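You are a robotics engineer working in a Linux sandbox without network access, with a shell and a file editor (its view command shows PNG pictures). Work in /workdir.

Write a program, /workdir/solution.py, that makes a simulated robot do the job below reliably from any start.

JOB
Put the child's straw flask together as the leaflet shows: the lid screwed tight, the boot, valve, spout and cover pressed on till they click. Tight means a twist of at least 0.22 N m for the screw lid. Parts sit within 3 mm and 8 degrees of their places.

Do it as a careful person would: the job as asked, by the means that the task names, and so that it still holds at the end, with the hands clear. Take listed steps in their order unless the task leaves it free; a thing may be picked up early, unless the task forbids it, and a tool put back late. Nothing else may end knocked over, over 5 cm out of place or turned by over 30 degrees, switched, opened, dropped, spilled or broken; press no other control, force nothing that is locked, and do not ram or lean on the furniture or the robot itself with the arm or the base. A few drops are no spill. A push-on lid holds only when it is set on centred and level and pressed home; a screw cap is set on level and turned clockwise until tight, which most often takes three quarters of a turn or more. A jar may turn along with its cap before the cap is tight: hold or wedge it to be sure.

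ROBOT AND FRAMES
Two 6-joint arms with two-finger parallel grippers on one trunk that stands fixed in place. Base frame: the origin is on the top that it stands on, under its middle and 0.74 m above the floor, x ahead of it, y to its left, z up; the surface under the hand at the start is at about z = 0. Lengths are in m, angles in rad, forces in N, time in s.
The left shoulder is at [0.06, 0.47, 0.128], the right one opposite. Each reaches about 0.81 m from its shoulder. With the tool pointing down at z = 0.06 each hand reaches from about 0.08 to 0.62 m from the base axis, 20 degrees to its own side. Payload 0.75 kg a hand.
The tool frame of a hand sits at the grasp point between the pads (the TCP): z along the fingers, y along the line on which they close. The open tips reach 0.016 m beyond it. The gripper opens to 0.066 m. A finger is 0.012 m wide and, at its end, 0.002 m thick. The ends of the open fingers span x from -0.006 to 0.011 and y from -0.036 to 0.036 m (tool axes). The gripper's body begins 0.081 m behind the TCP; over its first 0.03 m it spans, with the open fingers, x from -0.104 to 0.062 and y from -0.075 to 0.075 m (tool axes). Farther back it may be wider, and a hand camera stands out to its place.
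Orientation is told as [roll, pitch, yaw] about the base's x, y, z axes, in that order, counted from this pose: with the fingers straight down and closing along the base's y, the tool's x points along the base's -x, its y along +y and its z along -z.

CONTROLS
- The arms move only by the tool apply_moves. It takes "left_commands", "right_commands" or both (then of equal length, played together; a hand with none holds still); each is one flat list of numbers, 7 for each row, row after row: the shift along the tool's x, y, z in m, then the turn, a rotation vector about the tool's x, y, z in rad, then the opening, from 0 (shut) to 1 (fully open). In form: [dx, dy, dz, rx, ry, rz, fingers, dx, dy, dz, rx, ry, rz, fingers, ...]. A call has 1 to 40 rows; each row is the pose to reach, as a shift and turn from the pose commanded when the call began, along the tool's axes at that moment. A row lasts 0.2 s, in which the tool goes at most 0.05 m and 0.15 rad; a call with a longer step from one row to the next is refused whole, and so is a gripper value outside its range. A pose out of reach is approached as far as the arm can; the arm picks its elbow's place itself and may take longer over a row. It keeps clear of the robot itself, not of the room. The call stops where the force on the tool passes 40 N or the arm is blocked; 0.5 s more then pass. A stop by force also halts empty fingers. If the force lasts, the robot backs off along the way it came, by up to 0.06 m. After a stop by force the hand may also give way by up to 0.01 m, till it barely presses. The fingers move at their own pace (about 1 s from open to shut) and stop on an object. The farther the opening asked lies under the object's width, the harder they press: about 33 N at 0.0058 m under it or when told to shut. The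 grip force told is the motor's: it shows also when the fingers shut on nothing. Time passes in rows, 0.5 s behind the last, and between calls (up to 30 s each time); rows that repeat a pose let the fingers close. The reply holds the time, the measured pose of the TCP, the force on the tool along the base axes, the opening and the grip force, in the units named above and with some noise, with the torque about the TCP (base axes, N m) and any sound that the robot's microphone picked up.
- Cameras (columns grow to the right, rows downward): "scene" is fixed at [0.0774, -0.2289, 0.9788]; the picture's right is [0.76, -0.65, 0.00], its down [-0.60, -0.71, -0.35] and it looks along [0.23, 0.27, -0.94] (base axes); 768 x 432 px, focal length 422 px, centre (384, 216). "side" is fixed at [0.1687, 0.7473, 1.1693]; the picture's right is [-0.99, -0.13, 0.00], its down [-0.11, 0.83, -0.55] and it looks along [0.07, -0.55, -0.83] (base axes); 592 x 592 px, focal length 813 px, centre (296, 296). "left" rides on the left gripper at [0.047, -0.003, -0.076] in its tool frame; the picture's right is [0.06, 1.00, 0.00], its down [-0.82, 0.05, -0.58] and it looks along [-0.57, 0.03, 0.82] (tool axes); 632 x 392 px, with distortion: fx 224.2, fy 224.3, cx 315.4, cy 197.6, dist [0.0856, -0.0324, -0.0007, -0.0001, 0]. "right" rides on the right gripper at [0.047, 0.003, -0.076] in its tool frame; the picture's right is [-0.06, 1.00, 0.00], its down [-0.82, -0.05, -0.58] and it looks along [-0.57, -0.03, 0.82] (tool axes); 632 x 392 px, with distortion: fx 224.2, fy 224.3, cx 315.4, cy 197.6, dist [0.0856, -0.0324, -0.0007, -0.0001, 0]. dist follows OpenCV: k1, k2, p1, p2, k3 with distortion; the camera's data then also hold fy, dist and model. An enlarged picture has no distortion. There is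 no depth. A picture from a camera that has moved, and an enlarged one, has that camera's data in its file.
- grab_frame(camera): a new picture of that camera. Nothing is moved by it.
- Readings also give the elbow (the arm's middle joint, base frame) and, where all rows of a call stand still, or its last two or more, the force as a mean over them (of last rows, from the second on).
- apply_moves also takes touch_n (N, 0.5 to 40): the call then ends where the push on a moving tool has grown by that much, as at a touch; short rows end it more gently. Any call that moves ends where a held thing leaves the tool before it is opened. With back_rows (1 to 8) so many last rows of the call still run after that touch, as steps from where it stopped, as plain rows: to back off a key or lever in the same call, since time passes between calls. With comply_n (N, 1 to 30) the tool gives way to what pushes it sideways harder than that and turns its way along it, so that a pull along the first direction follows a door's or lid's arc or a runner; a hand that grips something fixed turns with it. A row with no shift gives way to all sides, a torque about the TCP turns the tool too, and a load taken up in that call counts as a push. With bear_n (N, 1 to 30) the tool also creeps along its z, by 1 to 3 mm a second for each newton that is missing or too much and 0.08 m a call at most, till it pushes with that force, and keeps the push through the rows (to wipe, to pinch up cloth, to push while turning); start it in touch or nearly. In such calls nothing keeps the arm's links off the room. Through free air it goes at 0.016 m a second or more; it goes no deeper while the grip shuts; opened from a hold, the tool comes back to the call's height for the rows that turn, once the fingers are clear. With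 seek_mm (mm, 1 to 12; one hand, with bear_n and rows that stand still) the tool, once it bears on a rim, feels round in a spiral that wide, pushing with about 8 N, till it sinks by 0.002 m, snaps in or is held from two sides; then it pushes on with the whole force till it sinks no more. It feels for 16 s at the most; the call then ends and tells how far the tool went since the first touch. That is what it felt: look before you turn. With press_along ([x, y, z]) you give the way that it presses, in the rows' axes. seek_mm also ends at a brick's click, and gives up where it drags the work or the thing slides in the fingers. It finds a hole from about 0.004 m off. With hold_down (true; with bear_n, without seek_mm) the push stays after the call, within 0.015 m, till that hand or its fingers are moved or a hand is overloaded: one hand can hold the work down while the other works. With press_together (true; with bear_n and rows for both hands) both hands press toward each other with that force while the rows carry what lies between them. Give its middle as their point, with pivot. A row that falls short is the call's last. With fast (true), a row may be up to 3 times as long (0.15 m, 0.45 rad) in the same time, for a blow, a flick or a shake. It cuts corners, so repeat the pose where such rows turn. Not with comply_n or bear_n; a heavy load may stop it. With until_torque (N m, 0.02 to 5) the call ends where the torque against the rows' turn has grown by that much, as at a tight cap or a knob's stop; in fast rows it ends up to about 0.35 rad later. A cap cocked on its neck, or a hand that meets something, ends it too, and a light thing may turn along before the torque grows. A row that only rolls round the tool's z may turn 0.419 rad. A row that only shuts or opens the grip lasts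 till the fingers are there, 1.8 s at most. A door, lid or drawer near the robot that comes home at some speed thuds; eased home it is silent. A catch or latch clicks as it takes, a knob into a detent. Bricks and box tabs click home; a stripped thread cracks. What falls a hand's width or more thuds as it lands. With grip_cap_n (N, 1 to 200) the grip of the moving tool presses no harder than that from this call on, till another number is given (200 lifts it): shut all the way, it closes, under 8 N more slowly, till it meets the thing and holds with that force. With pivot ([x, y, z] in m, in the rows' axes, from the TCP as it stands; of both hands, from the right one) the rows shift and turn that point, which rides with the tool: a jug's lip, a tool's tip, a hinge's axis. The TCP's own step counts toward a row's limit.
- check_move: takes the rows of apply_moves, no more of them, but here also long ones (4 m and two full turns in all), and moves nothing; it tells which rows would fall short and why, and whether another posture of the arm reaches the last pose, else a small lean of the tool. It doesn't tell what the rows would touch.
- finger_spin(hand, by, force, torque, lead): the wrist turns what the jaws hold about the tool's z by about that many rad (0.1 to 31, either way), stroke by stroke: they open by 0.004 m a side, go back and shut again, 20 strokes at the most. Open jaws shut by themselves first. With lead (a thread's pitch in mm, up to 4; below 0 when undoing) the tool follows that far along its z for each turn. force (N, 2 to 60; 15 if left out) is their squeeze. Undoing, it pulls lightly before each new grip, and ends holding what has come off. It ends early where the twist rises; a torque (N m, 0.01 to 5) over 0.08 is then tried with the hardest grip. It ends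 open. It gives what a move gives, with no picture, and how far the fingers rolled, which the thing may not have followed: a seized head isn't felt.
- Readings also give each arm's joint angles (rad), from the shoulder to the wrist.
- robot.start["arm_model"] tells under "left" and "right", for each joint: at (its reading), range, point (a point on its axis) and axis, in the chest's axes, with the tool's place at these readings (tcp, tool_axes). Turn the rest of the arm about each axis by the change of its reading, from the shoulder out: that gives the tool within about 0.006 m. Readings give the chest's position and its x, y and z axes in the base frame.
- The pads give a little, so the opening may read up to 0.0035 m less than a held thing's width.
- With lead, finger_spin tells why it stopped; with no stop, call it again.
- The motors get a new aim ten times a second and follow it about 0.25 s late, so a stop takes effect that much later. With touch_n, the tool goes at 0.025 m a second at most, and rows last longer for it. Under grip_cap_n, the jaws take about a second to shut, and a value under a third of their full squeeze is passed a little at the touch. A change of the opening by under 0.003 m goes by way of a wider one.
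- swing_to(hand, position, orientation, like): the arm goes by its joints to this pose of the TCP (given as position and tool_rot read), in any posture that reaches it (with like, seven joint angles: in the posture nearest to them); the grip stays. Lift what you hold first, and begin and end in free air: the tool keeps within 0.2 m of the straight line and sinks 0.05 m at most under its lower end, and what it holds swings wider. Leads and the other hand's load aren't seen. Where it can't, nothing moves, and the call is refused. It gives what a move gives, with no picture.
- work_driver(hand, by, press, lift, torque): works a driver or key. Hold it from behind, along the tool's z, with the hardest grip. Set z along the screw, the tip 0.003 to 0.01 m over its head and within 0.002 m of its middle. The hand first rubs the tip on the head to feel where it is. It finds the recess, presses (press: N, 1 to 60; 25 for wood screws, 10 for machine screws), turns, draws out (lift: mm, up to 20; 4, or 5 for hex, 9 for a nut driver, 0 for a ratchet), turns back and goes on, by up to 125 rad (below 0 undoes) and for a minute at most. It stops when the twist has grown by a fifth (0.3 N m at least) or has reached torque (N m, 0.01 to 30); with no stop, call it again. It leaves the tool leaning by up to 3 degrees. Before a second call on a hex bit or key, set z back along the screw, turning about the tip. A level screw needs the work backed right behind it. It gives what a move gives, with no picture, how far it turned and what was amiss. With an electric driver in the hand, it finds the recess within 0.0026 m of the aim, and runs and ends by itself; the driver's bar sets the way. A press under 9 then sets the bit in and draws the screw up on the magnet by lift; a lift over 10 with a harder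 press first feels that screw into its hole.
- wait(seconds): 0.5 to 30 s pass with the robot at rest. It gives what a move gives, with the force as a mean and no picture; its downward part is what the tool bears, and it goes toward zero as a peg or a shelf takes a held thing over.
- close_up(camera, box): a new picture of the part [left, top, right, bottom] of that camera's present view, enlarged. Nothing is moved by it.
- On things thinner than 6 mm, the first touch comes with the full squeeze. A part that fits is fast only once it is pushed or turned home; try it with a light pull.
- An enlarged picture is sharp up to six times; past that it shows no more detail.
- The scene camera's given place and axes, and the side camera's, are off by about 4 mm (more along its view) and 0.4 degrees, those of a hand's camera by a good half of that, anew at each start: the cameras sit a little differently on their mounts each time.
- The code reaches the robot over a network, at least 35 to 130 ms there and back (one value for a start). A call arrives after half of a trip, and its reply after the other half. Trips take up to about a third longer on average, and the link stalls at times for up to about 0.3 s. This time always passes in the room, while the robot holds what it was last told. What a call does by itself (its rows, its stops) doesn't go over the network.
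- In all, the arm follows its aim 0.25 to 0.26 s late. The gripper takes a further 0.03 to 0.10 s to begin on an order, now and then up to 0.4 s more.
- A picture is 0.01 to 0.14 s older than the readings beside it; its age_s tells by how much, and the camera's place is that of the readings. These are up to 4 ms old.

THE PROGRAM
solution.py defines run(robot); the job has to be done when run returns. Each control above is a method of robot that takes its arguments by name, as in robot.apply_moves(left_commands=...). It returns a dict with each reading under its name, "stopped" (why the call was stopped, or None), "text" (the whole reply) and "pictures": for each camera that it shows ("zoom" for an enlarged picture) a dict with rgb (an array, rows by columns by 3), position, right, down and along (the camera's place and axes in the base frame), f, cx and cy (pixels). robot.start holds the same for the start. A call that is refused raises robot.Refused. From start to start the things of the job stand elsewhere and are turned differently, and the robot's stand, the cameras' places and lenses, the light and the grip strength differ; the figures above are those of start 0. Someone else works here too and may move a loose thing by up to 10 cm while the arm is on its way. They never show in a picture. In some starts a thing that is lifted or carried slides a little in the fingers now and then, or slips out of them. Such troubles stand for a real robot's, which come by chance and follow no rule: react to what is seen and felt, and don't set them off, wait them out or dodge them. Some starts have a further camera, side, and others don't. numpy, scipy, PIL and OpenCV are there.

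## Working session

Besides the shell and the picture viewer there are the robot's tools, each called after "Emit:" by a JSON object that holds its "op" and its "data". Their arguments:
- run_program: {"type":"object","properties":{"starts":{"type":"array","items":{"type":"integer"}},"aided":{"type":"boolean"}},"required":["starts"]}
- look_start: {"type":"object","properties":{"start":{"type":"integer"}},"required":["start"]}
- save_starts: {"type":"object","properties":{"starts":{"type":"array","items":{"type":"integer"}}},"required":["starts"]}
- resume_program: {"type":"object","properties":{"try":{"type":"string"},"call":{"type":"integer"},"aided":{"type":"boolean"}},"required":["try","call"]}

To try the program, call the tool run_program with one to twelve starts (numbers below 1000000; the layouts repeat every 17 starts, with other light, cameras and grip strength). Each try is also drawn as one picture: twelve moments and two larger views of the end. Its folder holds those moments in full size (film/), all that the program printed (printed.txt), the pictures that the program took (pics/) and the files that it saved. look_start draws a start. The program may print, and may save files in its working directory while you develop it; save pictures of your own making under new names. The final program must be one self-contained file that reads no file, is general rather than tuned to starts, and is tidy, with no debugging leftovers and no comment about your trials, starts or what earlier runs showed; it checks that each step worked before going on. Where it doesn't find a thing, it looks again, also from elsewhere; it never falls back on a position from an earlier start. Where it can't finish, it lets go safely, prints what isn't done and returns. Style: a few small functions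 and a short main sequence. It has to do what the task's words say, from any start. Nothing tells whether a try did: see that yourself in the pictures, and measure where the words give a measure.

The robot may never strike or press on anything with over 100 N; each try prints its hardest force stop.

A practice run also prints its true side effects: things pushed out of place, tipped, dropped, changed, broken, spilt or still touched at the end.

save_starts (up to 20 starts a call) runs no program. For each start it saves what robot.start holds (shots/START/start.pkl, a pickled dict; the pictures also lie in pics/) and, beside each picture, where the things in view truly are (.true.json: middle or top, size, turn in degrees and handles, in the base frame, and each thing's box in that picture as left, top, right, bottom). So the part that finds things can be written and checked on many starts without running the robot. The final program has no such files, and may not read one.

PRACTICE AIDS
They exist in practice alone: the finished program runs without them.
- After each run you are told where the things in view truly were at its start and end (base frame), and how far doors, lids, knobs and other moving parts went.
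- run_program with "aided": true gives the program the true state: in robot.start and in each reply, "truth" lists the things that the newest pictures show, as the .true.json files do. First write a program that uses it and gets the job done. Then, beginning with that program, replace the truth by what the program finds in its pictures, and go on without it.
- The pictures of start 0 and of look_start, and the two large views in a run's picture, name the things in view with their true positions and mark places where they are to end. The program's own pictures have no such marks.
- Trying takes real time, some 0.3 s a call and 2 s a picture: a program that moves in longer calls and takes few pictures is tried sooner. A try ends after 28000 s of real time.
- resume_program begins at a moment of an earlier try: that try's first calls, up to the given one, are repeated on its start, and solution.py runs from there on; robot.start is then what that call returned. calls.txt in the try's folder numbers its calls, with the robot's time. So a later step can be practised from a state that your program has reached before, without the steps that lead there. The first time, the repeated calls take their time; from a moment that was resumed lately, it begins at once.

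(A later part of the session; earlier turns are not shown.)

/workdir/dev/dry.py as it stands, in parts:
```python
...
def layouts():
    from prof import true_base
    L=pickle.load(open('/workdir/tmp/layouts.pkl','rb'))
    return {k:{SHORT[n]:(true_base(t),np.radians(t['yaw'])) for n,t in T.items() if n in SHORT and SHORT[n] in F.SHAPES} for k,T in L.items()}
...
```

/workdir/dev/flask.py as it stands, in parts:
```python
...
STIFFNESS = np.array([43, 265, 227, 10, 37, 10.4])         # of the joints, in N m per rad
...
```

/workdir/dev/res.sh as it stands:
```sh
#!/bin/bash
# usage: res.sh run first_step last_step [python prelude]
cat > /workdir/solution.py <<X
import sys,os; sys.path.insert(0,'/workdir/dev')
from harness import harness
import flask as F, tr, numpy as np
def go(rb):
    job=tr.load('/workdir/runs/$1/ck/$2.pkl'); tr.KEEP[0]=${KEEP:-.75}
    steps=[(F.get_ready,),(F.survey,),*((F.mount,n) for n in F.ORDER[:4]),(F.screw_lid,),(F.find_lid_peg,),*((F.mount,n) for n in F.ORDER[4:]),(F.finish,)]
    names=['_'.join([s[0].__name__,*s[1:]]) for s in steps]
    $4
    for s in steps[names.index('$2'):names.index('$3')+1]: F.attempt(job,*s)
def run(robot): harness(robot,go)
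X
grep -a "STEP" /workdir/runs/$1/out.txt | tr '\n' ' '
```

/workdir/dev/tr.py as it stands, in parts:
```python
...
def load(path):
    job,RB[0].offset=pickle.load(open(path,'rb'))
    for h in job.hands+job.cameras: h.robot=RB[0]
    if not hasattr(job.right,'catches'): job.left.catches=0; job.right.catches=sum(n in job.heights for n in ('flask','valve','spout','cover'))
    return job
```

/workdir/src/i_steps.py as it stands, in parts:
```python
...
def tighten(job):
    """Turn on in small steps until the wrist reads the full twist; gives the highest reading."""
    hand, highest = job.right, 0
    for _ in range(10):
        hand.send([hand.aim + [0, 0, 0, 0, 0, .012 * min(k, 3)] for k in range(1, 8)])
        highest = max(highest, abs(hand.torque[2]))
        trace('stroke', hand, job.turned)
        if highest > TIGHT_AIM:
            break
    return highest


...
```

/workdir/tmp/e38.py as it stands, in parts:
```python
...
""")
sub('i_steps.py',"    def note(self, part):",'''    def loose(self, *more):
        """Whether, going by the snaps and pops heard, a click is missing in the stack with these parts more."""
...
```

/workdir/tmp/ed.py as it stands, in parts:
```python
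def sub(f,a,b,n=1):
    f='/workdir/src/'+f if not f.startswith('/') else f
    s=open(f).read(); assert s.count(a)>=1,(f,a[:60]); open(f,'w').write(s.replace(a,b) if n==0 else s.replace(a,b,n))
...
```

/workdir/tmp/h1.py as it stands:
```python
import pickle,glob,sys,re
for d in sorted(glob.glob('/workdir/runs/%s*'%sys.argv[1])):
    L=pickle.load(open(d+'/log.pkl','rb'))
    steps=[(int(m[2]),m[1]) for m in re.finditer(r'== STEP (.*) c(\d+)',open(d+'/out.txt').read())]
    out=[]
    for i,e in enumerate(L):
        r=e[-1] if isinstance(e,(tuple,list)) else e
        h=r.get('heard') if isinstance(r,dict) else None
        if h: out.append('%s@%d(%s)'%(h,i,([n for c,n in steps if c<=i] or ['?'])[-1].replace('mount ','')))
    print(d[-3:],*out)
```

```bash
cd /workdir; cat runs/042_start150/out.txt | tail -40; python3 tmp/h1.py 042; grep -a -A32 "STEP screw_lid" runs/037_start150/out.txt
```

```text
   truth flask(197,-121,4) lid(197,-121,112)
== STEP screw_lid c190 t=329
 site [200.0,-120.0,0.0] []
 look#1 c192 r stack 0.82 [-0.2,0.2,-1.5,-3.3,-7.3] s15 chi 3.4
 look#2 c194 r stack 0.85 [-0.1,-0.1,-0.4,1.5,0.5] s4 chi 0.6
  settle x6 last [-1.2,0.1,0.4]
 SHUT c200 right stack [196.0,-119.0,0.0] pitch 0.01 q6 -2.8 F[0.9, 0.3, 4.7] T[-0.12, 0.02, 0.03] open 54.9 grip 23  
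 look#3 c204 l stack 0.74 [8.3,2.3,-0.1,11.1,-9.3] s26 chi 1.8
 look#4 c206 l stack 0.81 [-0.2,0.3,0.5,16.6,2.8] s7 chi 5.4
  settle x3 last [-1.0,0.4,0.9]
 look#5 c209 l stack 0.78 [0.1,0.7,-0.3,-3.2,-1.5] s5 chi 2.0
  settle x4 last [-0.7,0.6,0.1]
 stroke c215 5.65 q6 2.85 z 132.1 F[1.0, 0.6, 0.2] T[0.21, 0.05, 0.02] open 54.9 grip 23  
  settle x3 last [0.6,0.7,1.3]
 stroke c224 11.28 q6 2.83 z 130.6 F[0.5, 2.2, -0.3] T[-0.04, -0.21, 0.08] open 54.2 grip 23  
  settle x3 last [0.9,0.8,0.6]
 stroke c232 12.67 q6 -1.42 z 130.7 F[1.3, 2.2, -0.1] T[-0.02, 0.09, -0.23] open 54.9 grip 23  stopped in row 32 (right hand): the torque grew by the amount asked; t
 stroke c233 12.67 q6 -1.43 z 130.7 F[-0.3, -2.0, -1.3] T[0.06, -0.13, 0.05] open 54.9 grip 23  
 stroke c234 12.67 q6 -1.40 z 130.6 F[0.7, 0.3, 1.2] T[-0.06, -0.02, 0.28] open 54.9 grip 23  
 stroke c235 12.67 q6 -1.37 z 130.6 F[-0.3, -2.2, -2.0] T[0.06, -0.07, 0.33] open 54.9 grip 23  
 stroke c236 12.67 q6 -1.32 z 130.6 F[-0.5, 1.1, 0.5] T[-0.06, -0.03, 0.23] open 54.6 grip 22  
 stroke c237 12.67 q6 -1.29 z 130.9 F[-0.4, -1.2, -2.9] T[0.29, -0.06, 0.29] open 54.2 grip 22  
 stroke c238 12.67 q6 -1.26 z 130.8 F[-0.3, 0.7, -0.2] T[0.09, 0.06, 0.37] open 54.2 grip 22  
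 stroke c239 12.67 q6 -1.23 z 130.8 F[0.7, 2.6, 1.9] T[-0.17, -0.03, 0.37] open 54.2 grip 22  
 stroke c240 12.67 q6 -1.19 z 130.6 F[0.3, 1.6, 3.2] T[-0.18, -0.03, 0.34] open 54.2 grip 22  
 stroke c241 12.67 q6 -1.15 z 130.6 F[1.2, 0.9, 2.7] T[-0.12, 0.0, 0.32] open 54.2 grip 22  
 stroke c242 12.67 q6 -1.11 z 130.7 F[-0.5, -0.3, 0.3] T[-0.01, -0.04, 0.27] open 54.2 grip 22  
 look#6 c253 r stack 0.95 [0.7,-2.0,2.5,-4.0,-2.0] s14 chi 3.9
 hold#7 c254 r lid 0.89 [-0.1,0.1,-2.2,4.0,4.0] s8
  sits lid [ 0.1 -0.1 -1.8] 0.3
   truth boot(197,-123,0) ring(197,-122,94) seal(197,-123,112) straw(277,-498,5) flask(197,-123,4) lid(197,-123,106) valve(409,-306,0) spout(338,-329,0) cover(271,-220,0)
END 67 calls 457 s real 13 cpu
150
== STEP screw_lid c189 t=326
 look#55 c191 r stack 0.81 [-0.2,0.1,-1.5,-3.6,-7.2] s15 chi 3.3
 look#56 c193 r stack 0.85 [-0.1,0.1,-0.5,2.0,0.5] s4 chi 1.2
  settle x6 last [-0.1,0.7,0.5]
 SHUT c199 right stack [196.0,-119.0,0.0] pitch 0.01 q6 -2.8 F[-1.2, -3.3, 3.0] T[0.16, -0.05, 0.02] open 54.9 grip 23  
 look#57 c203 l stack 0.71 [8.3,2.7,-0.1,10.9,-9.7] s26 chi 1.6
 look#58 c205 l stack 0.77 [-0.1,0.2,0.7,16.8,1.8] s7 chi 4.2
  settle x2 last [-1.2,0.1,-3.2]
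 look#59 c207 l stack 0.79 [0.1,0.3,0.1,-4.1,-3.0] s5 chi 1.0
  settle x2 last [-0.4,-0.9,-1.0]
 stroke c211 5.64 q6 2.83 z 132.8 F[-0.2, 0.6, 4.5] T[0.14, 0.15, 0.04] open 54.9 grip 22 pop 
  settle x5 last [-0.3,0.6,0.8]
 stroke c222 11.29 q6 2.83 z 130.5 F[1.7, 5.0, 4.4] T[0.05, -0.02, 0.01] open 54.2 grip 23 popsnap 
  settle x4 last [-0.5,-1.0,1.0]
 stroke c231 12.71 q6 -1.38 z 129.2 F[0.7, 1.2, 5.1] T[-0.16, 0.19, -0.34] open 54.2 grip 23 popsnap stopped in row 33 (right hand): the torque grew by the amount asked; t
 stroke c232 12.71 q6 -1.38 z 129.4 F[-0.2, -0.7, 0.7] T[0.04, 0.06, 0.16] open 54.2 grip 23 popsnap 
 stroke c233 12.71 q6 -1.36 z 129.3 F[-0.1, -0.3, 0.6] T[-0.05, -0.03, 0.27] open 54.2 grip 23 popsnap 
 stroke c234 12.71 q6 -1.33 z 129.3 F[-1.3, -3.9, -0.3] T[0.03, -0.08, 0.31] open 54.2 grip 22 popsnap 
 stroke c235 12.71 q6 -1.30 z 129.2 F[-0.8, -0.4, 1.1] T[-0.05, -0.1, 0.37] open 54.2 grip 22 popsnap 
 stroke c236 12.71 q6 -1.26 z 129.4 F[0.8, -0.4, 0.5] T[-0.13, 0.14, 0.37] open 54.2 grip 22 popsnap 
 stroke c237 12.71 q6 -1.23 z 129.4 F[-0.6, 0.5, 1.0] T[-0.16, 0.11, 0.43] open 54.2 grip 22 popsnap 
 look#60 c248 r stack 0.91 [0.8,-2.0,2.5,-2.0,-3.6] s14 chi 3.9
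 hold#61 c249 r lid 0.89 [-0.0,0.2,-2.2,1.9,3.4] s8
  sits lid [ 0.1  0.  -1.8] 0.2
   truth flask(198,-123,4) lid(198,-123,106)
== STEP find_lid_peg c250 t=472
 look#62 c252 r stack 0.81 [-0.0,0.7,-1.4,1.5,-0.2] s14 chi 1.4
 look#63 c254 r stack 0.85 [-0.1,-0.6,-0.4,-2.1,1.8] s4 chi 3.1
  peg 108 0.94 0.21
   truth flask(198,-123,4) lid(198,-123,106)
== STEP mount straw c255 t=480
 look#64 c258 r straw 0.96 [2.6,-3.2,-0.6,0.2,-3.6] s22 chi 0.4
 look#65 c260 r straw 0.95 [-0.0,0.3,0.6,-0.7,2.3] s6 chi 1.3
```

```bash
cd /workdir; cat > tmp/t1.py <<'X'
import pickle,glob,sys,re,numpy as np
for d in sorted(glob.glob('/workdir/runs/%s*'%sys.argv[1])):
    L=pickle.load(open(d+'/log.pkl','rb'))
    txt=open(d+'/out.txt').read()
    steps=[(int(m[2]),m[1]) for m in re.finditer(r'== STEP (.*) c(\d+)',txt)]
    a=[c for c,n in steps if n=='screw_lid'][0]; b=([c for c,n in steps if n=='find_lid_peg'] or [10000])[0]
    off=steps[0][0]-1
    out=[]
    for i,e in enumerate(L):
        r=e[-1] if isinstance(e,(tuple,list)) else e
        if not isinstance(r,dict): continue
        if a<=i+off<=b and r.get('truth'):
            t={x['name']:x for x in r['truth']} if isinstance(r['truth'],list) else r['truth']
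            out.append((i+off,[t[k].get('turn_deg',t[k].get('turn')) if k in t else None for k in ('small steel flask','screw lid')]))
    st=re.findall(r' stroke c\d+ ([\d.]+) q6 (\S+) .*?T\[.*?, .*?, (.*?)\].*?grip (\d+)',txt)
    print(d[-3:],out[-4:]); print('    ',' '.join('%s/%s'%(s[1],s[2]) for s in st[2:]),'grip',st[-1][3])
X
python3 - <<'X'
import pickle
L=pickle.load(open('/workdir/runs/042_start150/log.pkl','rb'))
for e in L[:6]:
    r=e[-1]
    print(e[0] if isinstance(e,(tuple,list)) else None, type(r), (r.get('truth') or [None])[0] if isinstance(r,dict) else None)
X
python3 tmp/t1.py 042; python3 tmp/t1.py 041; python3 tmp/t1.py 037
```

```text
start <class 'dict'> {'name': 'rubber flask boot', 'centre': [0.197, -0.121, 0.011], 'size': [0.062, 0.062, 0.022], 'yaw': -89.0, 'tilt': 0, 'foot_top_z': [0.0, 0.022]}
grab_frame <class 'dict'> {'name': 'rubber flask boot', 'centre': [0.197, -0.121, 0.011], 'size': [0.062, 0.062, 0.022], 'yaw': -89.0, 'tilt': 0, 'foot_top_z': [0.0, 0.022]}
apply_moves <class 'dict'> {'name': 'rubber flask boot', 'centre': [0.197, -0.121, 0.011], 'size': [0.062, 0.062, 0.022], 'yaw': -89.0, 'tilt': 0, 'foot_top_z': [0.0, 0.022]}
close_up <class 'dict'> {'name': 'rubber flask boot', 'centre': [0.197, -0.121, 0.011], 'size': [0.062, 0.062, 0.022], 'yaw': -89.0, 'tilt': 0, 'foot_top_z': [0.0, 0.022]}
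apply_moves <class 'dict'> {'name': 'rubber flask boot', 'centre': [0.197, -0.121, 0.011], 'size': [0.062, 0.062, 0.022], 'yaw': -89.0, 'tilt': 0, 'foot_top_z': [0.0, 0.022]}
close_up <class 'dict'> {'name': 'rubber flask boot', 'centre': [0.197, -0.121, 0.011], 'size': [0.062, 0.062, 0.022], 'yaw': -89.0, 'tilt': 0, 'foot_top_z': [0.0, 0.022]}
150 [(252, [None, None]), (253, [None, None]), (254, [None, None]), (255, [None, None])]
     -1.42/-0.23 -1.43/0.05 -1.40/0.28 -1.37/0.33 -1.32/0.23 -1.29/0.29 -1.26/0.37 -1.23/0.37 -1.19/0.34 -1.15/0.32 -1.11/0.27 grip 22
144 [(217, [None, None]), (218, [None, None]), (219, [None, None]), (220, [None, None])]
     -1.52/-0.33 -1.52/0.2 -1.51/0.37 -1.48/0.4 -1.44/0.49 grip 28
144 [(218, [None, None]), (219, [None, None]), (220, [None, None]), (221, [None, None])]
     -1.55/-0.23 -1.55/0.17 -1.53/0.32 -1.49/0.38 -1.46/0.46 grip 28
145 [(217, [None, None]), (218, [None, None]), (219, [None, None]), (220, [None, None])]
     -1.50/-0.24 -1.50/0.17 -1.47/0.31 -1.44/0.43 grip 33
146 [(248, [None, None]), (249, [None, None]), (250, [None, None]), (251, [None, None])]
     -1.38/-0.28 -1.38/0.2 -1.36/0.33 -1.33/0.37 -1.29/0.37 -1.25/0.34 -1.21/0.26 -1.18/0.25 -1.13/0.17 -1.10/0.25 -1.08/0.41 grip 24
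147 [(218, [None, None]), (219, [None, None]), (220, [None, None]), (221, [None, None])]
     -1.52/-0.29 -1.52/0.19 -1.49/0.3 -1.46/0.39 -1.43/0.49 grip 30
148 [(211, [None, None]), (212, [None, None]), (213, [None, None]), (214, [None, None])]
     -1.45/-0.19 -1.45/0.24 -1.42/0.36 -1.40/0.38 -1.36/0.47 grip 33
149 [(210, [None, None]), (211, [None, None]), (212, [None, None]), (213, [None, None])]
     -1.43/-0.27 -1.43/0.16 -1.41/0.31 -1.37/0.35 -1.34/0.45 grip 28
150 [(247, [None, None]), (248, [None, None]), (249, [None, None]), (250, [None, None])]
     -1.38/-0.34 -1.38/0.16 -1.36/0.27 -1.33/0.31 -1.30/0.37 -1.26/0.37 -1.23/0.43 grip 22
151 [(215, [None, None]), (216, [None, None]), (217, [None, None]), (218, [None, None])]
     -1.53/-0.18 -1.53/0.16 -1.50/0.3 -1.47/0.37 -1.43/0.43 grip 33
152 [(251, [None, None]), (252, [None, None]), (253, [None, None]), (254, [None, None])]
     -1.55/-0.14 -1.54/0.22 -1.52/0.27 -1.48/0.33 -1.45/0.29 -1.40/0.21 -1.36/0.21 -1.34/0.43 grip 20
153 [(246, [None, None]), (247, [None, None]), (248, [None, None]), (249, [None, None])]
     -1.50/-0.26 -1.50/0.16 -1.47/0.35 -1.45/0.4 -1.41/0.46 grip 33
154 [(246, [None, None]), (247, [None, None]), (248, [None, None]), (249, [None, None])]
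     -1.41/-0.23 -1.41/0.17 -1.38/0.26 -1.35/0.29 -1.31/0.34 -1.28/0.41 grip 22
155 [(240, [None, None]), (241, [None, None]), (242, [None, None]), (243, [None, None])]
     -1.42/-0.1 -1.42/0.16 -1.39/0.24 -1.36/0.34 -1.32/0.4 -1.29/0.47 grip 31
```

```bash
cd /workdir; sed -i "s/t\[k\].get('turn_deg',t\[k\].get('turn'))/t[k].get('yaw')/; s/out\[-4:\]/[o for o in out if o[1][0] is not None][::max(1,len(out)\/\/1000)][-70::9]/" tmp/t1.py; python3 - <<'X'
import pickle
for run in ('042_start150','037_start146','037_start152','041_start144'):
    L=pickle.load(open(f'/workdir/runs/{run}/log.pkl','rb'))
    last=None; out=[]
    for i,e in enumerate(L):
        r=e[-1]
        if not isinstance(r,dict) or not r.get('truth'): continue
        t={x['name']:x['yaw'] for x in r['truth']}
        v=tuple(t.get(k) for k in ('small steel flask','screw lid','rubber flask boot'))
        if v!=last and (run[:3]!='037' or i>170): out.append((i,v))
        last=v
    print(run,out[:22])
X
```

```text
042_start150 [(0, (128.0, -21.0, -89.0)), (25, (128.0, 23.0, -89.0)), (26, (128.0, 15.0, -89.0)), (33, (128.0, 16.0, -89.0)), (34, (128.0, 61.0, -89.0)), (35, (128.0, 53.0, -89.0)), (42, (128.0, 54.0, -89.0)), (43, (127.0, -25.0, -90.0)), (45, (127.0, -26.0, -90.0)), (47, (127.0, -27.0, -90.0)), (49, (126.0, -29.0, -91.0)), (50, (125.0, -30.0, -92.0)), (51, (123.0, -33.0, -94.0)), (52, (122.0, -35.0, -96.0)), (53, (119.0, -37.0, -98.0)), (56, (120.0, -37.0, -98.0)), (58, (119.0, -37.0, -98.0))]
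037_start146 [(178, (-112.0, 87.0, -66.0)), (187, (-112.0, 86.0, -66.0)), (203, (-112.0, 86.0, -67.0)), (212, (-112.0, 86.0, -66.0)), (214, (-112.0, 123.0, -67.0)), (221, (-112.0, 161.0, -67.0)), (227, (-112.0, 160.0, -67.0)), (228, (-112.0, 82.0, -67.0)), (230, (-112.0, 81.0, -67.0)), (231, (-113.0, 79.0, -67.0)), (232, (-115.0, 77.0, -69.0)), (233, (-116.0, 75.0, -71.0)), (234, (-118.0, 73.0, -72.0)), (235, (-120.0, 71.0, -74.0)), (236, (-123.0, 68.0, -77.0)), (237, (-124.0, 66.0, -78.0)), (238, (-125.0, 65.0, -79.0))]
037_start152 [(181, (-38.0, -169.0, 135.0)), (220, (-38.0, -131.0, 135.0)), (227, (-39.0, -94.0, 135.0)), (233, (-39.0, -93.0, 135.0)), (234, (-39.0, -171.0, 135.0)), (236, (-39.0, -173.0, 135.0)), (237, (-40.0, -175.0, 134.0)), (238, (-40.0, -177.0, 133.0)), (239, (-43.0, -180.0, 131.0)), (240, (-45.0, 178.0, 129.0)), (241, (-45.0, 177.0, 128.0)), (344, (-45.0, 177.0, 129.0)), (373, (-45.0, 177.0, 128.0))]
041_start144 [(0, (42.0, -93.0, 176.0)), (21, (42.0, -56.0, 176.0)), (23, (42.0, -57.0, 176.0)), (28, (42.0, -56.0, 176.0)), (29, (43.0, -19.0, 176.0)), (35, (43.0, -18.0, 177.0)), (36, (43.0, -97.0, 177.0)), (38, (43.0, -98.0, 177.0)), (39, (43.0, -100.0, 177.0)), (40, (43.0, -101.0, 176.0)), (41, (43.0, -101.0, 177.0))]
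```

```bash
cd /workdir; python3 - <<'X'
import pickle,numpy as np,re,glob
for run in ('042_start150','037_start146','037_start152','041_start144','037_start145'):
    L=pickle.load(open(f'/workdir/runs/{run}/log.pkl','rb'))
    # noise of the idle left hand torque
    T=np.array([e[-1]['left_wrist_torque'] for e in L[-40:] if isinstance(e[-1],dict) and 'left_wrist_torque' in e[-1] and e[0]=='apply_moves']) 
    print(run,'idle left torque std',T[-25:].std(0).round(3) if run[:3]=='037' else '')
    k=[i for i,e in enumerate(L) if isinstance(e[-1],dict) and e[-1].get('stopped') and 'torque' in e[-1]['stopped']][0]
    q0=L[k][-1]['right_joint angles'][-1]
    for j,e in enumerate(L[k:k+13]):
        r=e[-1]
        a=e[1].get('right_commands') if isinstance(e[1],dict) else None
        print('  ',j,'turn %.3f'%(a[-2] if a else 0),'q6 %.3f'%(r['right_joint angles'][-1]-q0),'T',r['right_wrist_torque'],'TL',r['left_wrist_torque'],'F',r['right_force'],r['right_finger_force'],r['left_finger_force'],r['left_opening'])
print(L[k][-1]['text']); print(L[k+2][-1]['text'])
X
```

```text
042_start150 idle left torque std 
   0 turn 1.825 q6 0.000 T [-0.02, 0.09, -0.23] TL [0.08, -0.05, 0.22] F [1.3, 2.2, -0.1] 23.2 22.9 0.0546
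   1 turn 0.036 q6 -0.004 T [0.06, -0.13, 0.05] TL [0.04, 0.03, 0.0] F [-0.3, -2.0, -1.3] 23.1 23.1 0.0546
   2 turn 0.036 q6 0.023 T [-0.06, -0.02, 0.28] TL [0.02, 0.04, -0.26] F [0.7, 0.3, 1.2] 23.4 22.5 0.0546
   3 turn 0.036 q6 0.050 T [0.06, -0.07, 0.33] TL [0.03, -0.01, -0.24] F [-0.3, -2.2, -2.0] 22.8 23.3 0.0546
   4 turn 0.036 q6 0.099 T [-0.06, -0.03, 0.23] TL [0.0, -0.02, -0.21] F [-0.5, 1.1, 0.5] 22.1 23.3 0.0546
   5 turn 0.036 q6 0.131 T [0.29, -0.06, 0.29] TL [0.03, 0.05, -0.31] F [-0.4, -1.2, -2.9] 21.8 22.9 0.0546
   6 turn 0.036 q6 0.167 T [0.09, 0.06, 0.37] TL [-0.02, 0.01, -0.32] F [-0.3, 0.7, -0.2] 22.5 23.1 0.0546
   7 turn 0.036 q6 0.195 T [-0.17, -0.03, 0.37] TL [-0.02, 0.0, -0.27] F [0.7, 2.6, 1.9] 22.0 23.1 0.0546
   8 turn 0.036 q6 0.234 T [-0.18, -0.03, 0.34] TL [0.0, 0.0, -0.26] F [0.3, 1.6, 3.2] 21.8 23.3 0.0546
   9 turn 0.036 q6 0.270 T [-0.12, 0.0, 0.32] TL [0.03, -0.02, -0.25] F [1.2, 0.9, 2.7] 21.8 22.9 0.0542
   10 turn 0.036 q6 0.309 T [-0.01, -0.04, 0.27] TL [-0.01, -0.01, -0.18] F [-0.5, -0.3, 0.3] 21.9 22.6 0.0542
   11 turn -0.051 q6 0.307 T [0.2, -0.08, -0.32] TL [0.11, -0.06, 0.29] F [-1.0, -0.8, -3.0] 21.3 22.6 0.0542
   12 turn 0.000 q6 0.284 T [-0.14, 0.03, -0.04] TL [0.01, -0.01, -0.02] F [1.3, 2.3, 1.3] 0.1 22.8 0.0542
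037_start146 idle left torque std [0.021 0.018 0.019]
   0 turn 1.818 q6 0.000 T [-0.06, 0.02, -0.28] TL [-0.1, -0.06, 0.24] F [0.9, 0.0, 4.2] 22.7 23.7 0.0543
   1 turn 0.036 q6 -0.002 T [0.08, -0.01, 0.2] TL [-0.19, -0.08, -0.14] F [-0.1, -0.5, 1.2] 23.9 24.0 0.0543
   2 turn 0.036 q6 0.021 T [0.13, -0.07, 0.33] TL [-0.16, -0.03, -0.29] F [0.7, -0.5, -0.4] 24.1 24.2 0.0543
   3 turn 0.036 q6 0.058 T [0.15, 0.0, 0.37] TL [-0.11, -0.04, -0.34] F [-2.0, -3.1, -2.0] 23.5 23.7 0.0543
   4 turn 0.036 q6 0.096 T [-0.19, 0.11, 0.37] TL [-0.03, -0.04, -0.31] F [1.5, 2.3, 3.1] 24.0 24.0 0.0546
   5 turn 0.036 q6 0.133 T [0.11, -0.06, 0.34] TL [-0.09, 0.01, -0.3] F [-0.2, -0.2, -0.6] 23.4 23.6 0.0543
   6 turn 0.036 q6 0.171 T [0.11, -0.07, 0.26] TL [-0.04, 0.0, -0.26] F [-1.2, -0.6, -2.3] 23.7 24.0 0.0543
   7 turn 0.036 q6 0.206 T [0.09, -0.07, 0.25] TL [-0.02, 0.0, -0.22] F [-1.3, -1.2, -1.2] 23.6 23.7 0.0541
   8 turn 0.036 q6 0.251 T [0.08, -0.06, 0.17] TL [0.01, -0.03, -0.11] F [-2.3, -2.9, -2.7] 23.6 22.1 0.0538
   9 turn 0.036 q6 0.281 T [0.07, -0.07, 0.25] TL [-0.09, 0.03, -0.22] F [0.1, 1.0, -1.6] 23.3 22.4 0.0536
   10 turn 0.036 q6 0.302 T [-0.17, 0.04, 0.41] TL [-0.02, -0.01, -0.36] F [-1.0, 1.3, 1.8] 23.8 21.5 0.0536
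   11 turn -0.062 q6 0.298 T [-0.13, -0.01, -0.34] TL [0.04, -0.02, 0.31] F [1.0, 1.3, 1.3] 23.8 21.4 0.0536
   12 turn 0.000 q6 0.281 T [0.0, 0.0, 0.03] TL [0.0, -0.07, -0.01] F [0.8, 0.5, 0.3] 0.1 21.9 0.0536
037_start152 idle left torque std [0.013 0.017 0.019]
   0 turn 1.819 q6 0.000 T [-0.04, 0.05, -0.14] TL [0.02, -0.08, 0.09] F [0.5, 0.2, 4.1] 21.1 21.5 0.0542
   1 turn 0.036 q6 0.007 T [0.19, -0.09, 0.22] TL [-0.15, 0.04, -0.21] F [-1.2, -0.9, -2.3] 20.7 20.8 0.0542
   2 turn 0.036 q6 0.035 T [-0.14, -0.03, 0.27] TL [-0.14, 0.03, -0.24] F [-0.1, -0.8, 0.9] 20.9 21.0 0.0542
   3 turn 0.036 q6 0.075 T [-0.15, 0.27, 0.33] TL [-0.11, -0.09, -0.26] F [-0.7, 0.3, 3.0] 21.0 21.0 0.0542
   4 turn 0.036 q6 0.107 T [-0.37, 0.34, 0.29] TL [-0.06, -0.05, -0.27] F [1.5, 2.7, 8.5] 20.9 20.9 0.0542
   5 turn 0.036 q6 0.152 T [-0.1, 0.0, 0.21] TL [-0.06, 0.02, -0.16] F [0.2, 0.8, 1.3] 20.8 20.4 0.0538
   6 turn 0.036 q6 0.187 T [-0.11, -0.02, 0.21] TL [-0.04, 0.06, -0.21] F [-0.7, -0.3, 0.0] 21.1 19.6 0.0534
   7 turn 0.036 q6 0.213 T [-0.11, 0.03, 0.43] TL [-0.06, 0.04, -0.34] F [0.0, -0.7, 2.9] 20.4 18.8 0.0534
   8 turn -0.041 q6 0.215 T [-0.02, 0.1, -0.1] TL [0.05, -0.04, 0.08] F [0.0, -0.2, 1.8] 20.9 19.3 0.0534
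   9 turn 0.000 q6 0.208 T [-0.01, 0.02, 0.01] TL [-0.03, 0.01, 0.0] F [0.4, 1.1, 0.3] 0.0 19.9 0.0534
   10 turn 0.013 q6 0.206 T [0.15, 0.01, -0.01] TL [-0.04, -0.02, -0.05] F [0.6, 0.9, -3.4] 0.0 18.8 0.0534
   11 turn 0.000 q6 0.206 T [0.17, -0.03, 0.02] TL [0.12, 0.09, 0.01] F [0.4, 0.2, -3.8] 0.0 19.4 0.0534
   12 turn 0.000 q6 0.206 T [0.18, 0.0, 0.01] TL [0.15, 0.02, 0.05] F [0.5, -0.2, -2.6] 0.1 0.1 0.0659
041_start144 idle left torque std 
   0 turn 1.821 q6 0.000 T [0.14, -0.03, -0.33] TL [0.08, 0.07, 0.23] F [-1.2, -0.2, -3.2] 27.2 27.2 0.054
   1 turn 0.036 q6 0.000 T [0.21, 0.02, 0.2] TL [0.03, 0.06, -0.16] F [-0.6, -1.8, -2.5] 28.1 26.6 0.054
   2 turn 0.036 q6 0.017 T [0.04, -0.11, 0.37] TL [0.0, 0.1, -0.29] F [0.1, -0.6, -1.5] 27.9 26.8 0.054
   3 turn 0.036 q6 0.048 T [0.17, -0.18, 0.4] TL [0.03, 0.1, -0.35] F [-1.0, -1.3, -2.9] 27.7 26.7 0.054
   4 turn 0.036 q6 0.080 T [0.15, -0.11, 0.49] TL [-0.06, 0.06, -0.46] F [-1.8, -3.1, -2.3] 27.9 26.3 0.054
   5 turn -0.068 q6 0.078 T [0.17, -0.02, -0.32] TL [0.02, -0.03, 0.23] F [0.0, -1.4, -4.2] 27.6 26.2 0.054
   6 turn 0.000 q6 0.064 T [0.15, -0.01, -0.03] TL [-0.14, 0.01, 0.0] F [-1.8, -2.4, -0.7] 0.0 27.0 0.054
   7 turn -0.008 q6 0.057 T [0.12, -0.01, -0.02] TL [-0.03, 0.0, -0.07] F [-0.3, -1.1, -3.6] 0.0 26.3 0.054
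   8 turn 0.000 q6 0.057 T [0.12, -0.08, 0.03] TL [-0.05, -0.04, 0.02] F [0.0, -1.0, -2.8] 0.1 27.0 0.054
   9 turn 0.000 q6 0.057 T [0.08, -0.06, -0.02] TL [0.07, 0.03, 0.04] F [-0.1, 0.3, -2.6] 0.0 0.1 0.0659
   10 turn 0.000 q6 0.057 T [0.11, -0.07, 0.0] TL [0.1, 0.02, -0.03] F [0.2, 0.5, -2.4] 0.0 0.2 0.0659
   11 turn 0.000 q6 0.057 T [0.09, -0.01, -0.01] TL [-0.13, -0.05, -0.03] F [0.9, 1.7, -1.7] 0.0 0.1 0.0659
   12 turn 0.000 q6 0.057 T [0.05, -0.07, -0.02] TL [-0.08, -0.06, 0.0] F [-0.1, 1.0, -1.5] 0.1 0.0 0.0659
037_start145 idle left torque std [0.015 0.022 0.021]
   0 turn 1.818 q6 0.000 T [-0.27, 0.05, -0.24] TL [0.07, -0.04, 0.22] F [-1.1, 1.1, 6.9] 33.4 33.0 0.0536
   1 turn 0.036 q6 -0.002 T [-0.12, 0.0, 0.17] TL [-0.1, -0.01, -0.14] F [0.3, -0.8, 0.9] 33.0 32.8 0.0536
   2 turn 0.036 q6 0.026 T [-0.16, 0.0, 0.31] TL [-0.02, 0.02, -0.29] F [0.9, 0.8, 2.3] 32.7 32.6 0.0536
   3 turn 0.036 q6 0.059 T [-0.15, -0.01, 0.43] TL [-0.05, 0.0, -0.3] F [0.2, 1.4, 2.2] 32.8 33.5 0.0536
   4 turn -0.047 q6 0.061 T [0.05, 0.0, -0.22] TL [-0.03, -0.03, 0.19] F [-0.1, -0.5, 0.5] 33.0 33.0 0.0536
   5 turn 0.000 q6 0.047 T [0.12, 0.0, -0.04] TL [-0.08, -0.01, -0.02] F [-0.3, -1.2, -0.3] 0.1 33.1 0.0536
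   6 turn -0.002 q6 0.047 T [0.09, -0.03, -0.02] TL [-0.09, -0.05, 0.01] F [0.8, 0.0, -4.0] 0.0 32.6 0.0536
   7 turn 0.000 q6 0.047 T [0.11, -0.02, -0.03] TL [-0.16, -0.08, -0.04] F [0.3, -0.3, -2.5] 0.1 32.8 0.0536
   8 turn 0.000 q6 0.047 T [0.09, -0.05, 0.03] TL [0.02, -0.01, 0.0] F [1.3, 0.6, -2.5] 0.0 0.0 0.066
   9 turn 0.000 q6 0.047 T [0.07, 0.0, 0.02] TL [0.17, 0.03, -0.02] F [0.8, 1.1, -2.4] 0.1 0.0 0.066
   10 turn 0.000 q6 0.045 T [0.03, -0.02, -0.02] TL [-0.14, -0.05, 0.04] F [0.9, 1.1, -1.5] 0.1 0.0 0.066
   11 turn 0.000 q6 0.045 T [0.01, -0.03, -0.01] TL [-0.09, -0.09, 0.02] F [1.3, 1.5, -0.3] 0.0 0.1 0.066
   12 turn 0.000 q6 0.045 T [0.02, 0.0, 0.0] TL [-0.05, -0.12, 0.01] F [0.9, 1.5, -0.4] 0.1 0.0 0.066
clock: 409.9
left_position: [0.2043, -0.1404, 0.0713]
left_tool_rot: [0.101, -1.558, -1.468]
left_force: [-0.4, 1.0, 0.9]
left_wrist_torque: [0.07, -0.04, 0.22]
left_opening: 0.0536
left_finger_force: 33.0
left_joint angles: [1.325, 0.731, 0.0, 1.754, -0.054, -0.902, 0.031]
left_elbow: [0.1191, 0.233, 0.3121]
right_position: [0.2208, -0.1423, 0.1287]
right_tool_rot: [-0.004, -0.002, 2.611]
right_force: [-1.1, 1.1, 6.9]
right_wrist_torque: [-0.27, 0.05, -0.24]
right_opening: 0.0542
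right_finger_force: 33.4
right_joint angles: [1.114, 0.068, 0.0, 1.824, 0.002, 1.246, -1.497]
right_elbow: [0.0949, -0.3978, 0.4229]
right joints allow a turn about the tool's z of: [4.538, -1.396]
chest position: [0.0, 0.0, 0.1281]
chest axes: [[1.0, 0.0, 0.0001], [0.0, 1.0, 0.0], [-0.0001, 0.0, 1.0]]
stopped in row 32 (right hand): the torque grew by the amount asked; the commanded pose is now the measured one
clock: 413.9
left_position: [0.2043, -0.1405, 0.0714]
left_tool_rot: [0.127, -1.559, -1.494]
left_force: [0.2, -0.9, 0.2]
left_mean force: [0.23, -0.2, -0.08]
left_wrist_torque: [-0.02, 0.02, -0.29]
left_opening: 0.0536
left_finger_force: 32.6
left_joint angles: [1.325, 0.731, 0.0, 1.754, -0.054, -0.902, 0.03]
left_elbow: [0.1191, 0.233, 0.3121]
right_position: [0.2208, -0.1423, 0.1288]
right_tool_rot: [-0.001, -0.002, 2.583]
right_force: [0.9, 0.8, 2.3]
right_mean force: [0.28, 1.09, 1.9]
right_wrist_torque: [-0.16, 0.0, 0.31]
right_opening: 0.0542
right_finger_force: 32.7
right_joint angles: [1.114, 0.068, 0.0, 1.824, 0.002, 1.248, -1.471]
right_elbow: [0.0951, -0.3989, 0.423]
right joints allow a turn about the tool's z of: [4.363, -1.571]
chest position: [0.0, 0.0, 0.1281]
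chest axes: [[1.0, 0.0, 0.0], [0.0, 1.0, 0.0], [0.0, 0.0, 1.0]]
```

```bash
cd /workdir; python3 - <<'X'
import sys; sys.path.insert(0,'/workdir/tmp')
from ed import *
sub('i_steps.py',"""        highest = max(highest, abs(hand.torque[2]))
""","""        hand.aim[5] = hand.q[5] + hand.torque[2] / STIFFNESS[5]        # since the stop, only the twist tells the aim
        highest = max(highest, hand.torque[2])
""")
X
python3 dev/build.py; dev/res.sh 037_start153 mount_spout finish
```

```text
== STEP get_ready c1 t=0 == STEP survey c6 t=7 == STEP mount flask c18 t=7 == STEP mount ring c44 t=53 == STEP mount seal c89 t=140 == STEP mount lid c148 t=249 == STEP screw_lid c196 t=343 == STEP find_lid_peg c249 t=473 == STEP mount straw c254 t=481 == STEP mount valve c290 t=525 == STEP mount spout c332 t=603 == STEP mount cover c360 t=643 == STEP finish c382 t=680 
```

Emit:
{"op": "resume_program", "data": {"try": "runs/037_start153", "call": 359, "aided": true}}

```text
start 153: the program ran to its end; ended at 1221 s after 178 calls; force stops 0; side effects: none; picture: runs/043_start153/film.png
truly, at the start (base frame, m): rubber flask boot middle [0.196, -0.146, 0.011], turned -98.0 degrees; carrying ring middle [0.173, 0.333, 0.005], turned -13.0 degrees; mouth seal middle [0.42, 0.178, 0.006], turned -131.0 degrees; drinking straw middle [0.464, -0.258, 0.07], turned 113.0 degrees; small steel flask middle [0.209, 0.032, 0.058], turned -92.0 degrees; screw lid middle [0.291, 0.205, 0.019], turned 23.0 degrees; air valve middle [0.495, 0.148, 0.006], turned -126.0 degrees; drinking spout middle [0.236, 0.092, 0.017], turned -83.0 degrees; spout cover middle [0.316, 0.021, 0.023], turned -157.0 degrees; straw holder middle [0.464, -0.258, 0.018], turned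 -61.0 degrees; straw flask leaflet middle [0.626, 0.158, 0.133], turned -91.0 degrees; round vase middle [0.66, -0.33, 0.095], turned -70.0 degrees
truly, at the end (base frame, m): rubber flask boot middle [0.1, -0.221, 0.011], turned -87.0 degrees; carrying ring middle [0.099, -0.237, 0.099], turned -98.0 degrees; mouth seal middle [0.1, -0.221, 0.118], turned -122.0 degrees; drinking straw middle [0.1, -0.222, 0.086], turned 158.0 degrees; small steel flask middle [0.1, -0.221, 0.062], turned 7.0 degrees; screw lid middle [0.1, -0.221, 0.125], turned 54.0 degrees; air valve middle [0.11, -0.207, 0.143], turned 168.0 degrees; drinking spout middle [0.101, -0.221, 0.155], turned -89.0 degrees; spout cover middle [0.316, 0.021, 0.023], turned -157.0 degrees; straw holder middle [0.463, -0.258, 0.018], turned -61.0 degrees
gave up: {trouble}')
flask.Trouble: gave up: the right arm was stopped: stopped in row 9 (right hand): the arm was blocked (upper arm on something outside); the commanded pose is now the measured one
```

```bash
cd /workdir; cut -c1-210 runs/043_start153/out.txt | grep -av "settle x" | head -90
```

```text
   truth flask(200,-146,4) valve(212,-134,137 TILT5)
== STEP mount spout c333 t=643
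 site [197.0,-145.0,0.0] []
 look#1 c335 r spout 0.00 [0.0,0.0,0.0,0.0,0.0] s20
 look#2 c337 r spout 0.11 [-4.3,4.5,-15.0,12.5,-21.7] s19
 spot#3 c339 right spout 0.16/-0.19 at [235.0,93.0] dz -17 up 1.0
 spot#4 c340 right spout 0.00/-0.40 at [589.0,248.0] dz 0 up 0.0
 spot#5 c341 right spout 0.00/-0.33 at [500.0,234.0] dz 0 up 0.0
 spot#6 c342 right spout 0.00/-0.46 at [820.0,247.0] dz 0 up 0.0
 spot#7 c343 right spout 0.00/-0.53 at [688.0,294.0] dz 0 up 0.0
the spout is not where it was
!! TROUBLE c343 ['attempt:1889', 'mount:1752', 'fetch:1575', 'pick:1496', 'close_on:1486', 'approach:1469']
   truth boot(200,-145,0) ring(201,-145,94) seal(200,-145,112) straw(200,-146,21) flask(200,-146,4) lid(200,-146,106) valve(212,-134,137 TILT5) spout(200,-146,138) cover(316,21,0)
 spot#8 c351 scene stack 0.78/0.78 at [199.0,-144.0] dz -0 up 1.0
 spot#9 c352 scene stack 0.81/0.81 at [200.0,-143.0] dz -0 up 1.0
 spot#10 c353 scene stack 0.38/-0.11 at [715.0,400.0] dz 44 up 0.0
 spot#11 c354 scene stack 0.33/0.19 at [665.0,497.0] dz 7 up 0.0
 spot#12 c355 scene stack 0.39/0.09 at [666.0,595.0] dz -12 up 0.0
 spot#13 c356 scene spout 0.03/-0.27 at [235.0,93.0] dz -29 up 1.0
 spot#14 c357 scene spout 0.91/0.74 at [221.0,-142.0] dz 138 up 1.0
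 spot#15 c358 scene spout 0.72/0.44 at [228.0,-164.0] dz 102 up 0.0
 spot#16 c359 scene spout 0.67/0.33 at [222.0,-117.0] dz 121 up 0.0
 spot#17 c360 scene spout 0.62/0.58 at [214.0,-146.0] dz 55 up 0.0
 spot#18 c361 scene cover 0.99/0.99 at [315.0,22.0] dz -2 up 1.0
 look#19 c363 r stack 0.72 [-0.5,1.8,-0.7,5.6,-1.9] s19 chi 0.6
 look#20 c365 r stack 0.71 [-0.4,-0.4,-0.1,2.0,-0.2] s5 chi 0.4
 SHUT c372 right stack [199.0,-143.0,-0.0] pitch 0.00 q6 -0.0 F[0.4, 1.7, 2.6] T[0.06, 0.03, 0.01] open 54.8 grip 33 snap 
 hold#21 c374 r stack 0.76 [0.4,1.2,-0.1,14.8,1.9] s12
 site [240.0,-160.0,0.0] []
 travel c378 r need 2
 look#22 c380 r stack 0.73 [0.6,0.2,-0.4,2.6,0.7] s16 chi 0.2
 look#23 c382 r stack 0.75 [0.1,0.1,-0.1,0.9,-0.5] s5 chi 0.1
 SHUT c386 right stack [160.0,-219.0,-0.0] pitch 0.00 q6 -0.0 F[1.2, 2.9, 2.1] T[0.03, -0.19, -0.01] open 54.8 grip 33  
 hold#24 c388 r stack 0.75 [0.0,0.9,0.4,10.7,3.2] s12
 travel c392 r need 3
 look#25 c394 r stack 0.72 [0.5,0.6,-0.3,2.9,2.8] s16 chi 0.2
the right arm was stopped: stopped in row 9 (right hand): the arm was blocked (upper arm on something outside); the commanded pose is now the measured one
!! TROUBLE c395 ['attempt:1889', 'mount:1752', 'fetch:1572', 'clear_site:1556', 'make_way:1542', 'move:1533', 'pick:1496', 'close_on:1486', 'approach:1467', '<genexpr>:1467', 'glance:1457', 'travel:1051', 'foll
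   truth boot(100,-221,0) ring(101,-220,94) seal(100,-221,112) straw(100,-222,21) flask(100,-221,4) lid(100,-221,106) valve(110,-207,137 TILT4) spout(101,-221,138) cover(316,21,0)
 spot#26 c401 scene stack 0.80/0.80 at [100.0,-219.0] dz 1 up 1.0
 spot#27 c402 scene stack 0.80/0.80 at [101.0,-221.0] dz 0 up 1.0
 spot#28 c403 scene stack 0.39/-0.16 at [715.0,400.0] dz 76 up 0.0
 spot#29 c404 scene stack 0.31/0.23 at [665.0,497.0] dz -73 up 0.0
 spot#30 c405 scene stack 0.41/0.33 at [666.0,595.0] dz -1 up 0.0
 spot#31 c406 scene spout 0.13/-0.23 at [222.0,-141.0] dz -80 up 1.0
 spot#32 c407 scene spout 0.91/0.73 at [109.0,-229.0] dz 139 up 1.0
 spot#33 c408 scene spout 0.67/0.46 at [128.0,-219.0] dz 143 up 0.0
 spot#34 c409 scene spout 0.59/0.45 at [101.0,-235.0] dz 91 up 0.0
 spot#35 c410 scene spout 0.74/0.29 at [118.0,-249.0] dz 147 up 0.0
 spot#36 c411 scene cover 0.99/0.99 at [315.0,22.0] dz -2 up 1.0
 look#37 c413 r stack 0.69 [-2.0,1.6,-0.2,2.5,3.1] s19 chi 0.3
the right arm was stopped: stopped in row 9 (right hand): the arm was blocked (upper arm on something outside); the commanded pose is now the measured one
!! TROUBLE c414 ['attempt:1889', 'mount:1752', 'fetch:1572', 'clear_site:1556', 'make_way:1542', 'move:1533', 'pick:1496', 'close_on:1486', 'approach:1467', '<genexpr>:1467', 'glance:1457', 'travel:1051', 'foll
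   truth boot(100,-221,0) ring(101,-220,94) seal(100,-221,112) straw(100,-222,21) flask(100,-221,4) lid(100,-221,106) valve(110,-207,137 TILT4) spout(101,-221,138) cover(316,21,0)
 spot#38 c420 scene stack 0.79/0.79 at [100.0,-219.0] dz 1 up 1.0
 spot#39 c421 scene stack 0.81/0.81 at [101.0,-221.0] dz 1 up 1.0
 spot#40 c422 scene stack 0.37/-0.13 at [712.0,398.0] dz 56 up 0.0
 spot#41 c423 scene stack 0.34/0.22 at [665.0,497.0] dz -7 up 0.0
 spot#42 c424 scene stack 0.38/0.10 at [666.0,595.0] dz -15 up 0.0
 spot#43 c425 scene spout 0.91/0.74 at [108.0,-231.0] dz 137 up 1.0
 spot#44 c426 scene spout 0.90/0.73 at [109.0,-229.0] dz 138 up 1.0
 spot#45 c427 scene spout 0.62/0.59 at [128.0,-219.0] dz 36 up 0.0
 spot#46 c428 scene spout 0.63/0.26 at [101.0,-235.0] dz 146 up 0.0
 spot#47 c429 scene spout 0.69/0.25 at [118.0,-249.0] dz 145 up 0.0
 spot#48 c430 scene cover 0.99/0.99 at [315.0,22.0] dz -2 up 1.0
 look#49 c432 r stack 0.72 [-1.4,1.4,-0.4,3.5,1.2] s19 chi 0.3
the right arm was stopped: stopped in row 9 (right hand): the arm was blocked (upper arm on something outside); the commanded pose is now the measured one
!! TROUBLE c433 ['attempt:1889', 'mount:1752', 'fetch:1572', 'clear_site:1556', 'make_way:1542', 'move:1533', 'pick:1496', 'close_on:1486', 'approach:1467', '<genexpr>:1467', 'glance:1457', 'travel:1051', 'foll
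   truth boot(100,-221,0) ring(101,-220,94) seal(100,-221,112) straw(100,-222,21) flask(100,-221,4) lid(100,-221,106) valve(110,-207,137 TILT4) spout(101,-221,138) cover(316,21,0)
 spot#50 c439 scene stack 0.80/0.80 at [100.0,-219.0] dz 1 up 1.0
 spot#51 c440 scene stack 0.80/0.80 at [101.0,-221.0] dz 1 up 1.0
 spot#52 c441 scene stack 0.39/-0.12 at [713.0,403.0] dz 63 up 0.0
 spot#53 c442 scene stack 0.34/0.20 at [665.0,497.0] dz 0 up 0.0
 spot#54 c443 scene stack 0.43/0.14 at [671.0,588.0] dz -2 up 0.0
 spot#55 c444 scene spout 0.90/0.72 at [108.0,-231.0] dz 140 up 1.0
 spot#56 c445 scene spout 0.90/0.73 at [109.0,-229.0] dz 139 up 1.0
 spot#57 c446 scene spout 0.59/0.56 at [128.0,-219.0] dz 23 up 0.0
 spot#58 c447 scene spout 0.60/0.46 at [101.0,-235.0] dz 90 up 0.0
 spot#59 c448 scene spout 0.70/0.47 at [118.0,-249.0] dz 96 up 0.0
 spot#60 c449 scene cover 0.99/0.99 at [315.0,22.0] dz -3 up 1.0
 look#61 c451 r stack 0.74 [-1.3,1.3,-0.0,2.9,0.2] s19 chi 0.2
the right arm was stopped: stopped in row 10 (right hand): the arm was blocked (upper arm on something outside); the commanded pose is now the measured one
!! TROUBLE c452 ['attempt:1889', 'mount:1752', 'fetch:1572', 'clear_site:1556', 'make_way:1542', 'move:1533', 'pick:1496', 'close_on:1486', 'approach:1467', '<genexpr>:1467', 'glance:1457', 'travel:1051', 'foll
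   truth boot(100,-221,0) ring(101,-220,94) seal(100,-221,112) straw(100,-222,21) flask(100,-221,4) lid(100,-221,106) valve(110,-207,137 TILT4) spout(101,-221,138) cover(316,21,0)
 spot#62 c458 scene stack 0.79/0.79 at [100.0,-219.0] dz 0 up 1.0
 spot#63 c459 scene stack 0.81/0.81 at [101.0,-221.0] dz 1 up 1.0
 spot#64 c460 scene stack 0.39/-0.12 at [713.0,403.0] dz 56 up 0.0
 spot#65 c461 scene stack 0.33/0.25 at [665.0,497.0] dz -53 up 0.0
 spot#66 c462 scene stack 0.40/0.12 at [666.0,595.0] dz -17 up 0.0
 spot#67 c463 scene spout 0.91/0.73 at [108.0,-231.0] dz 139 up 1.0
```

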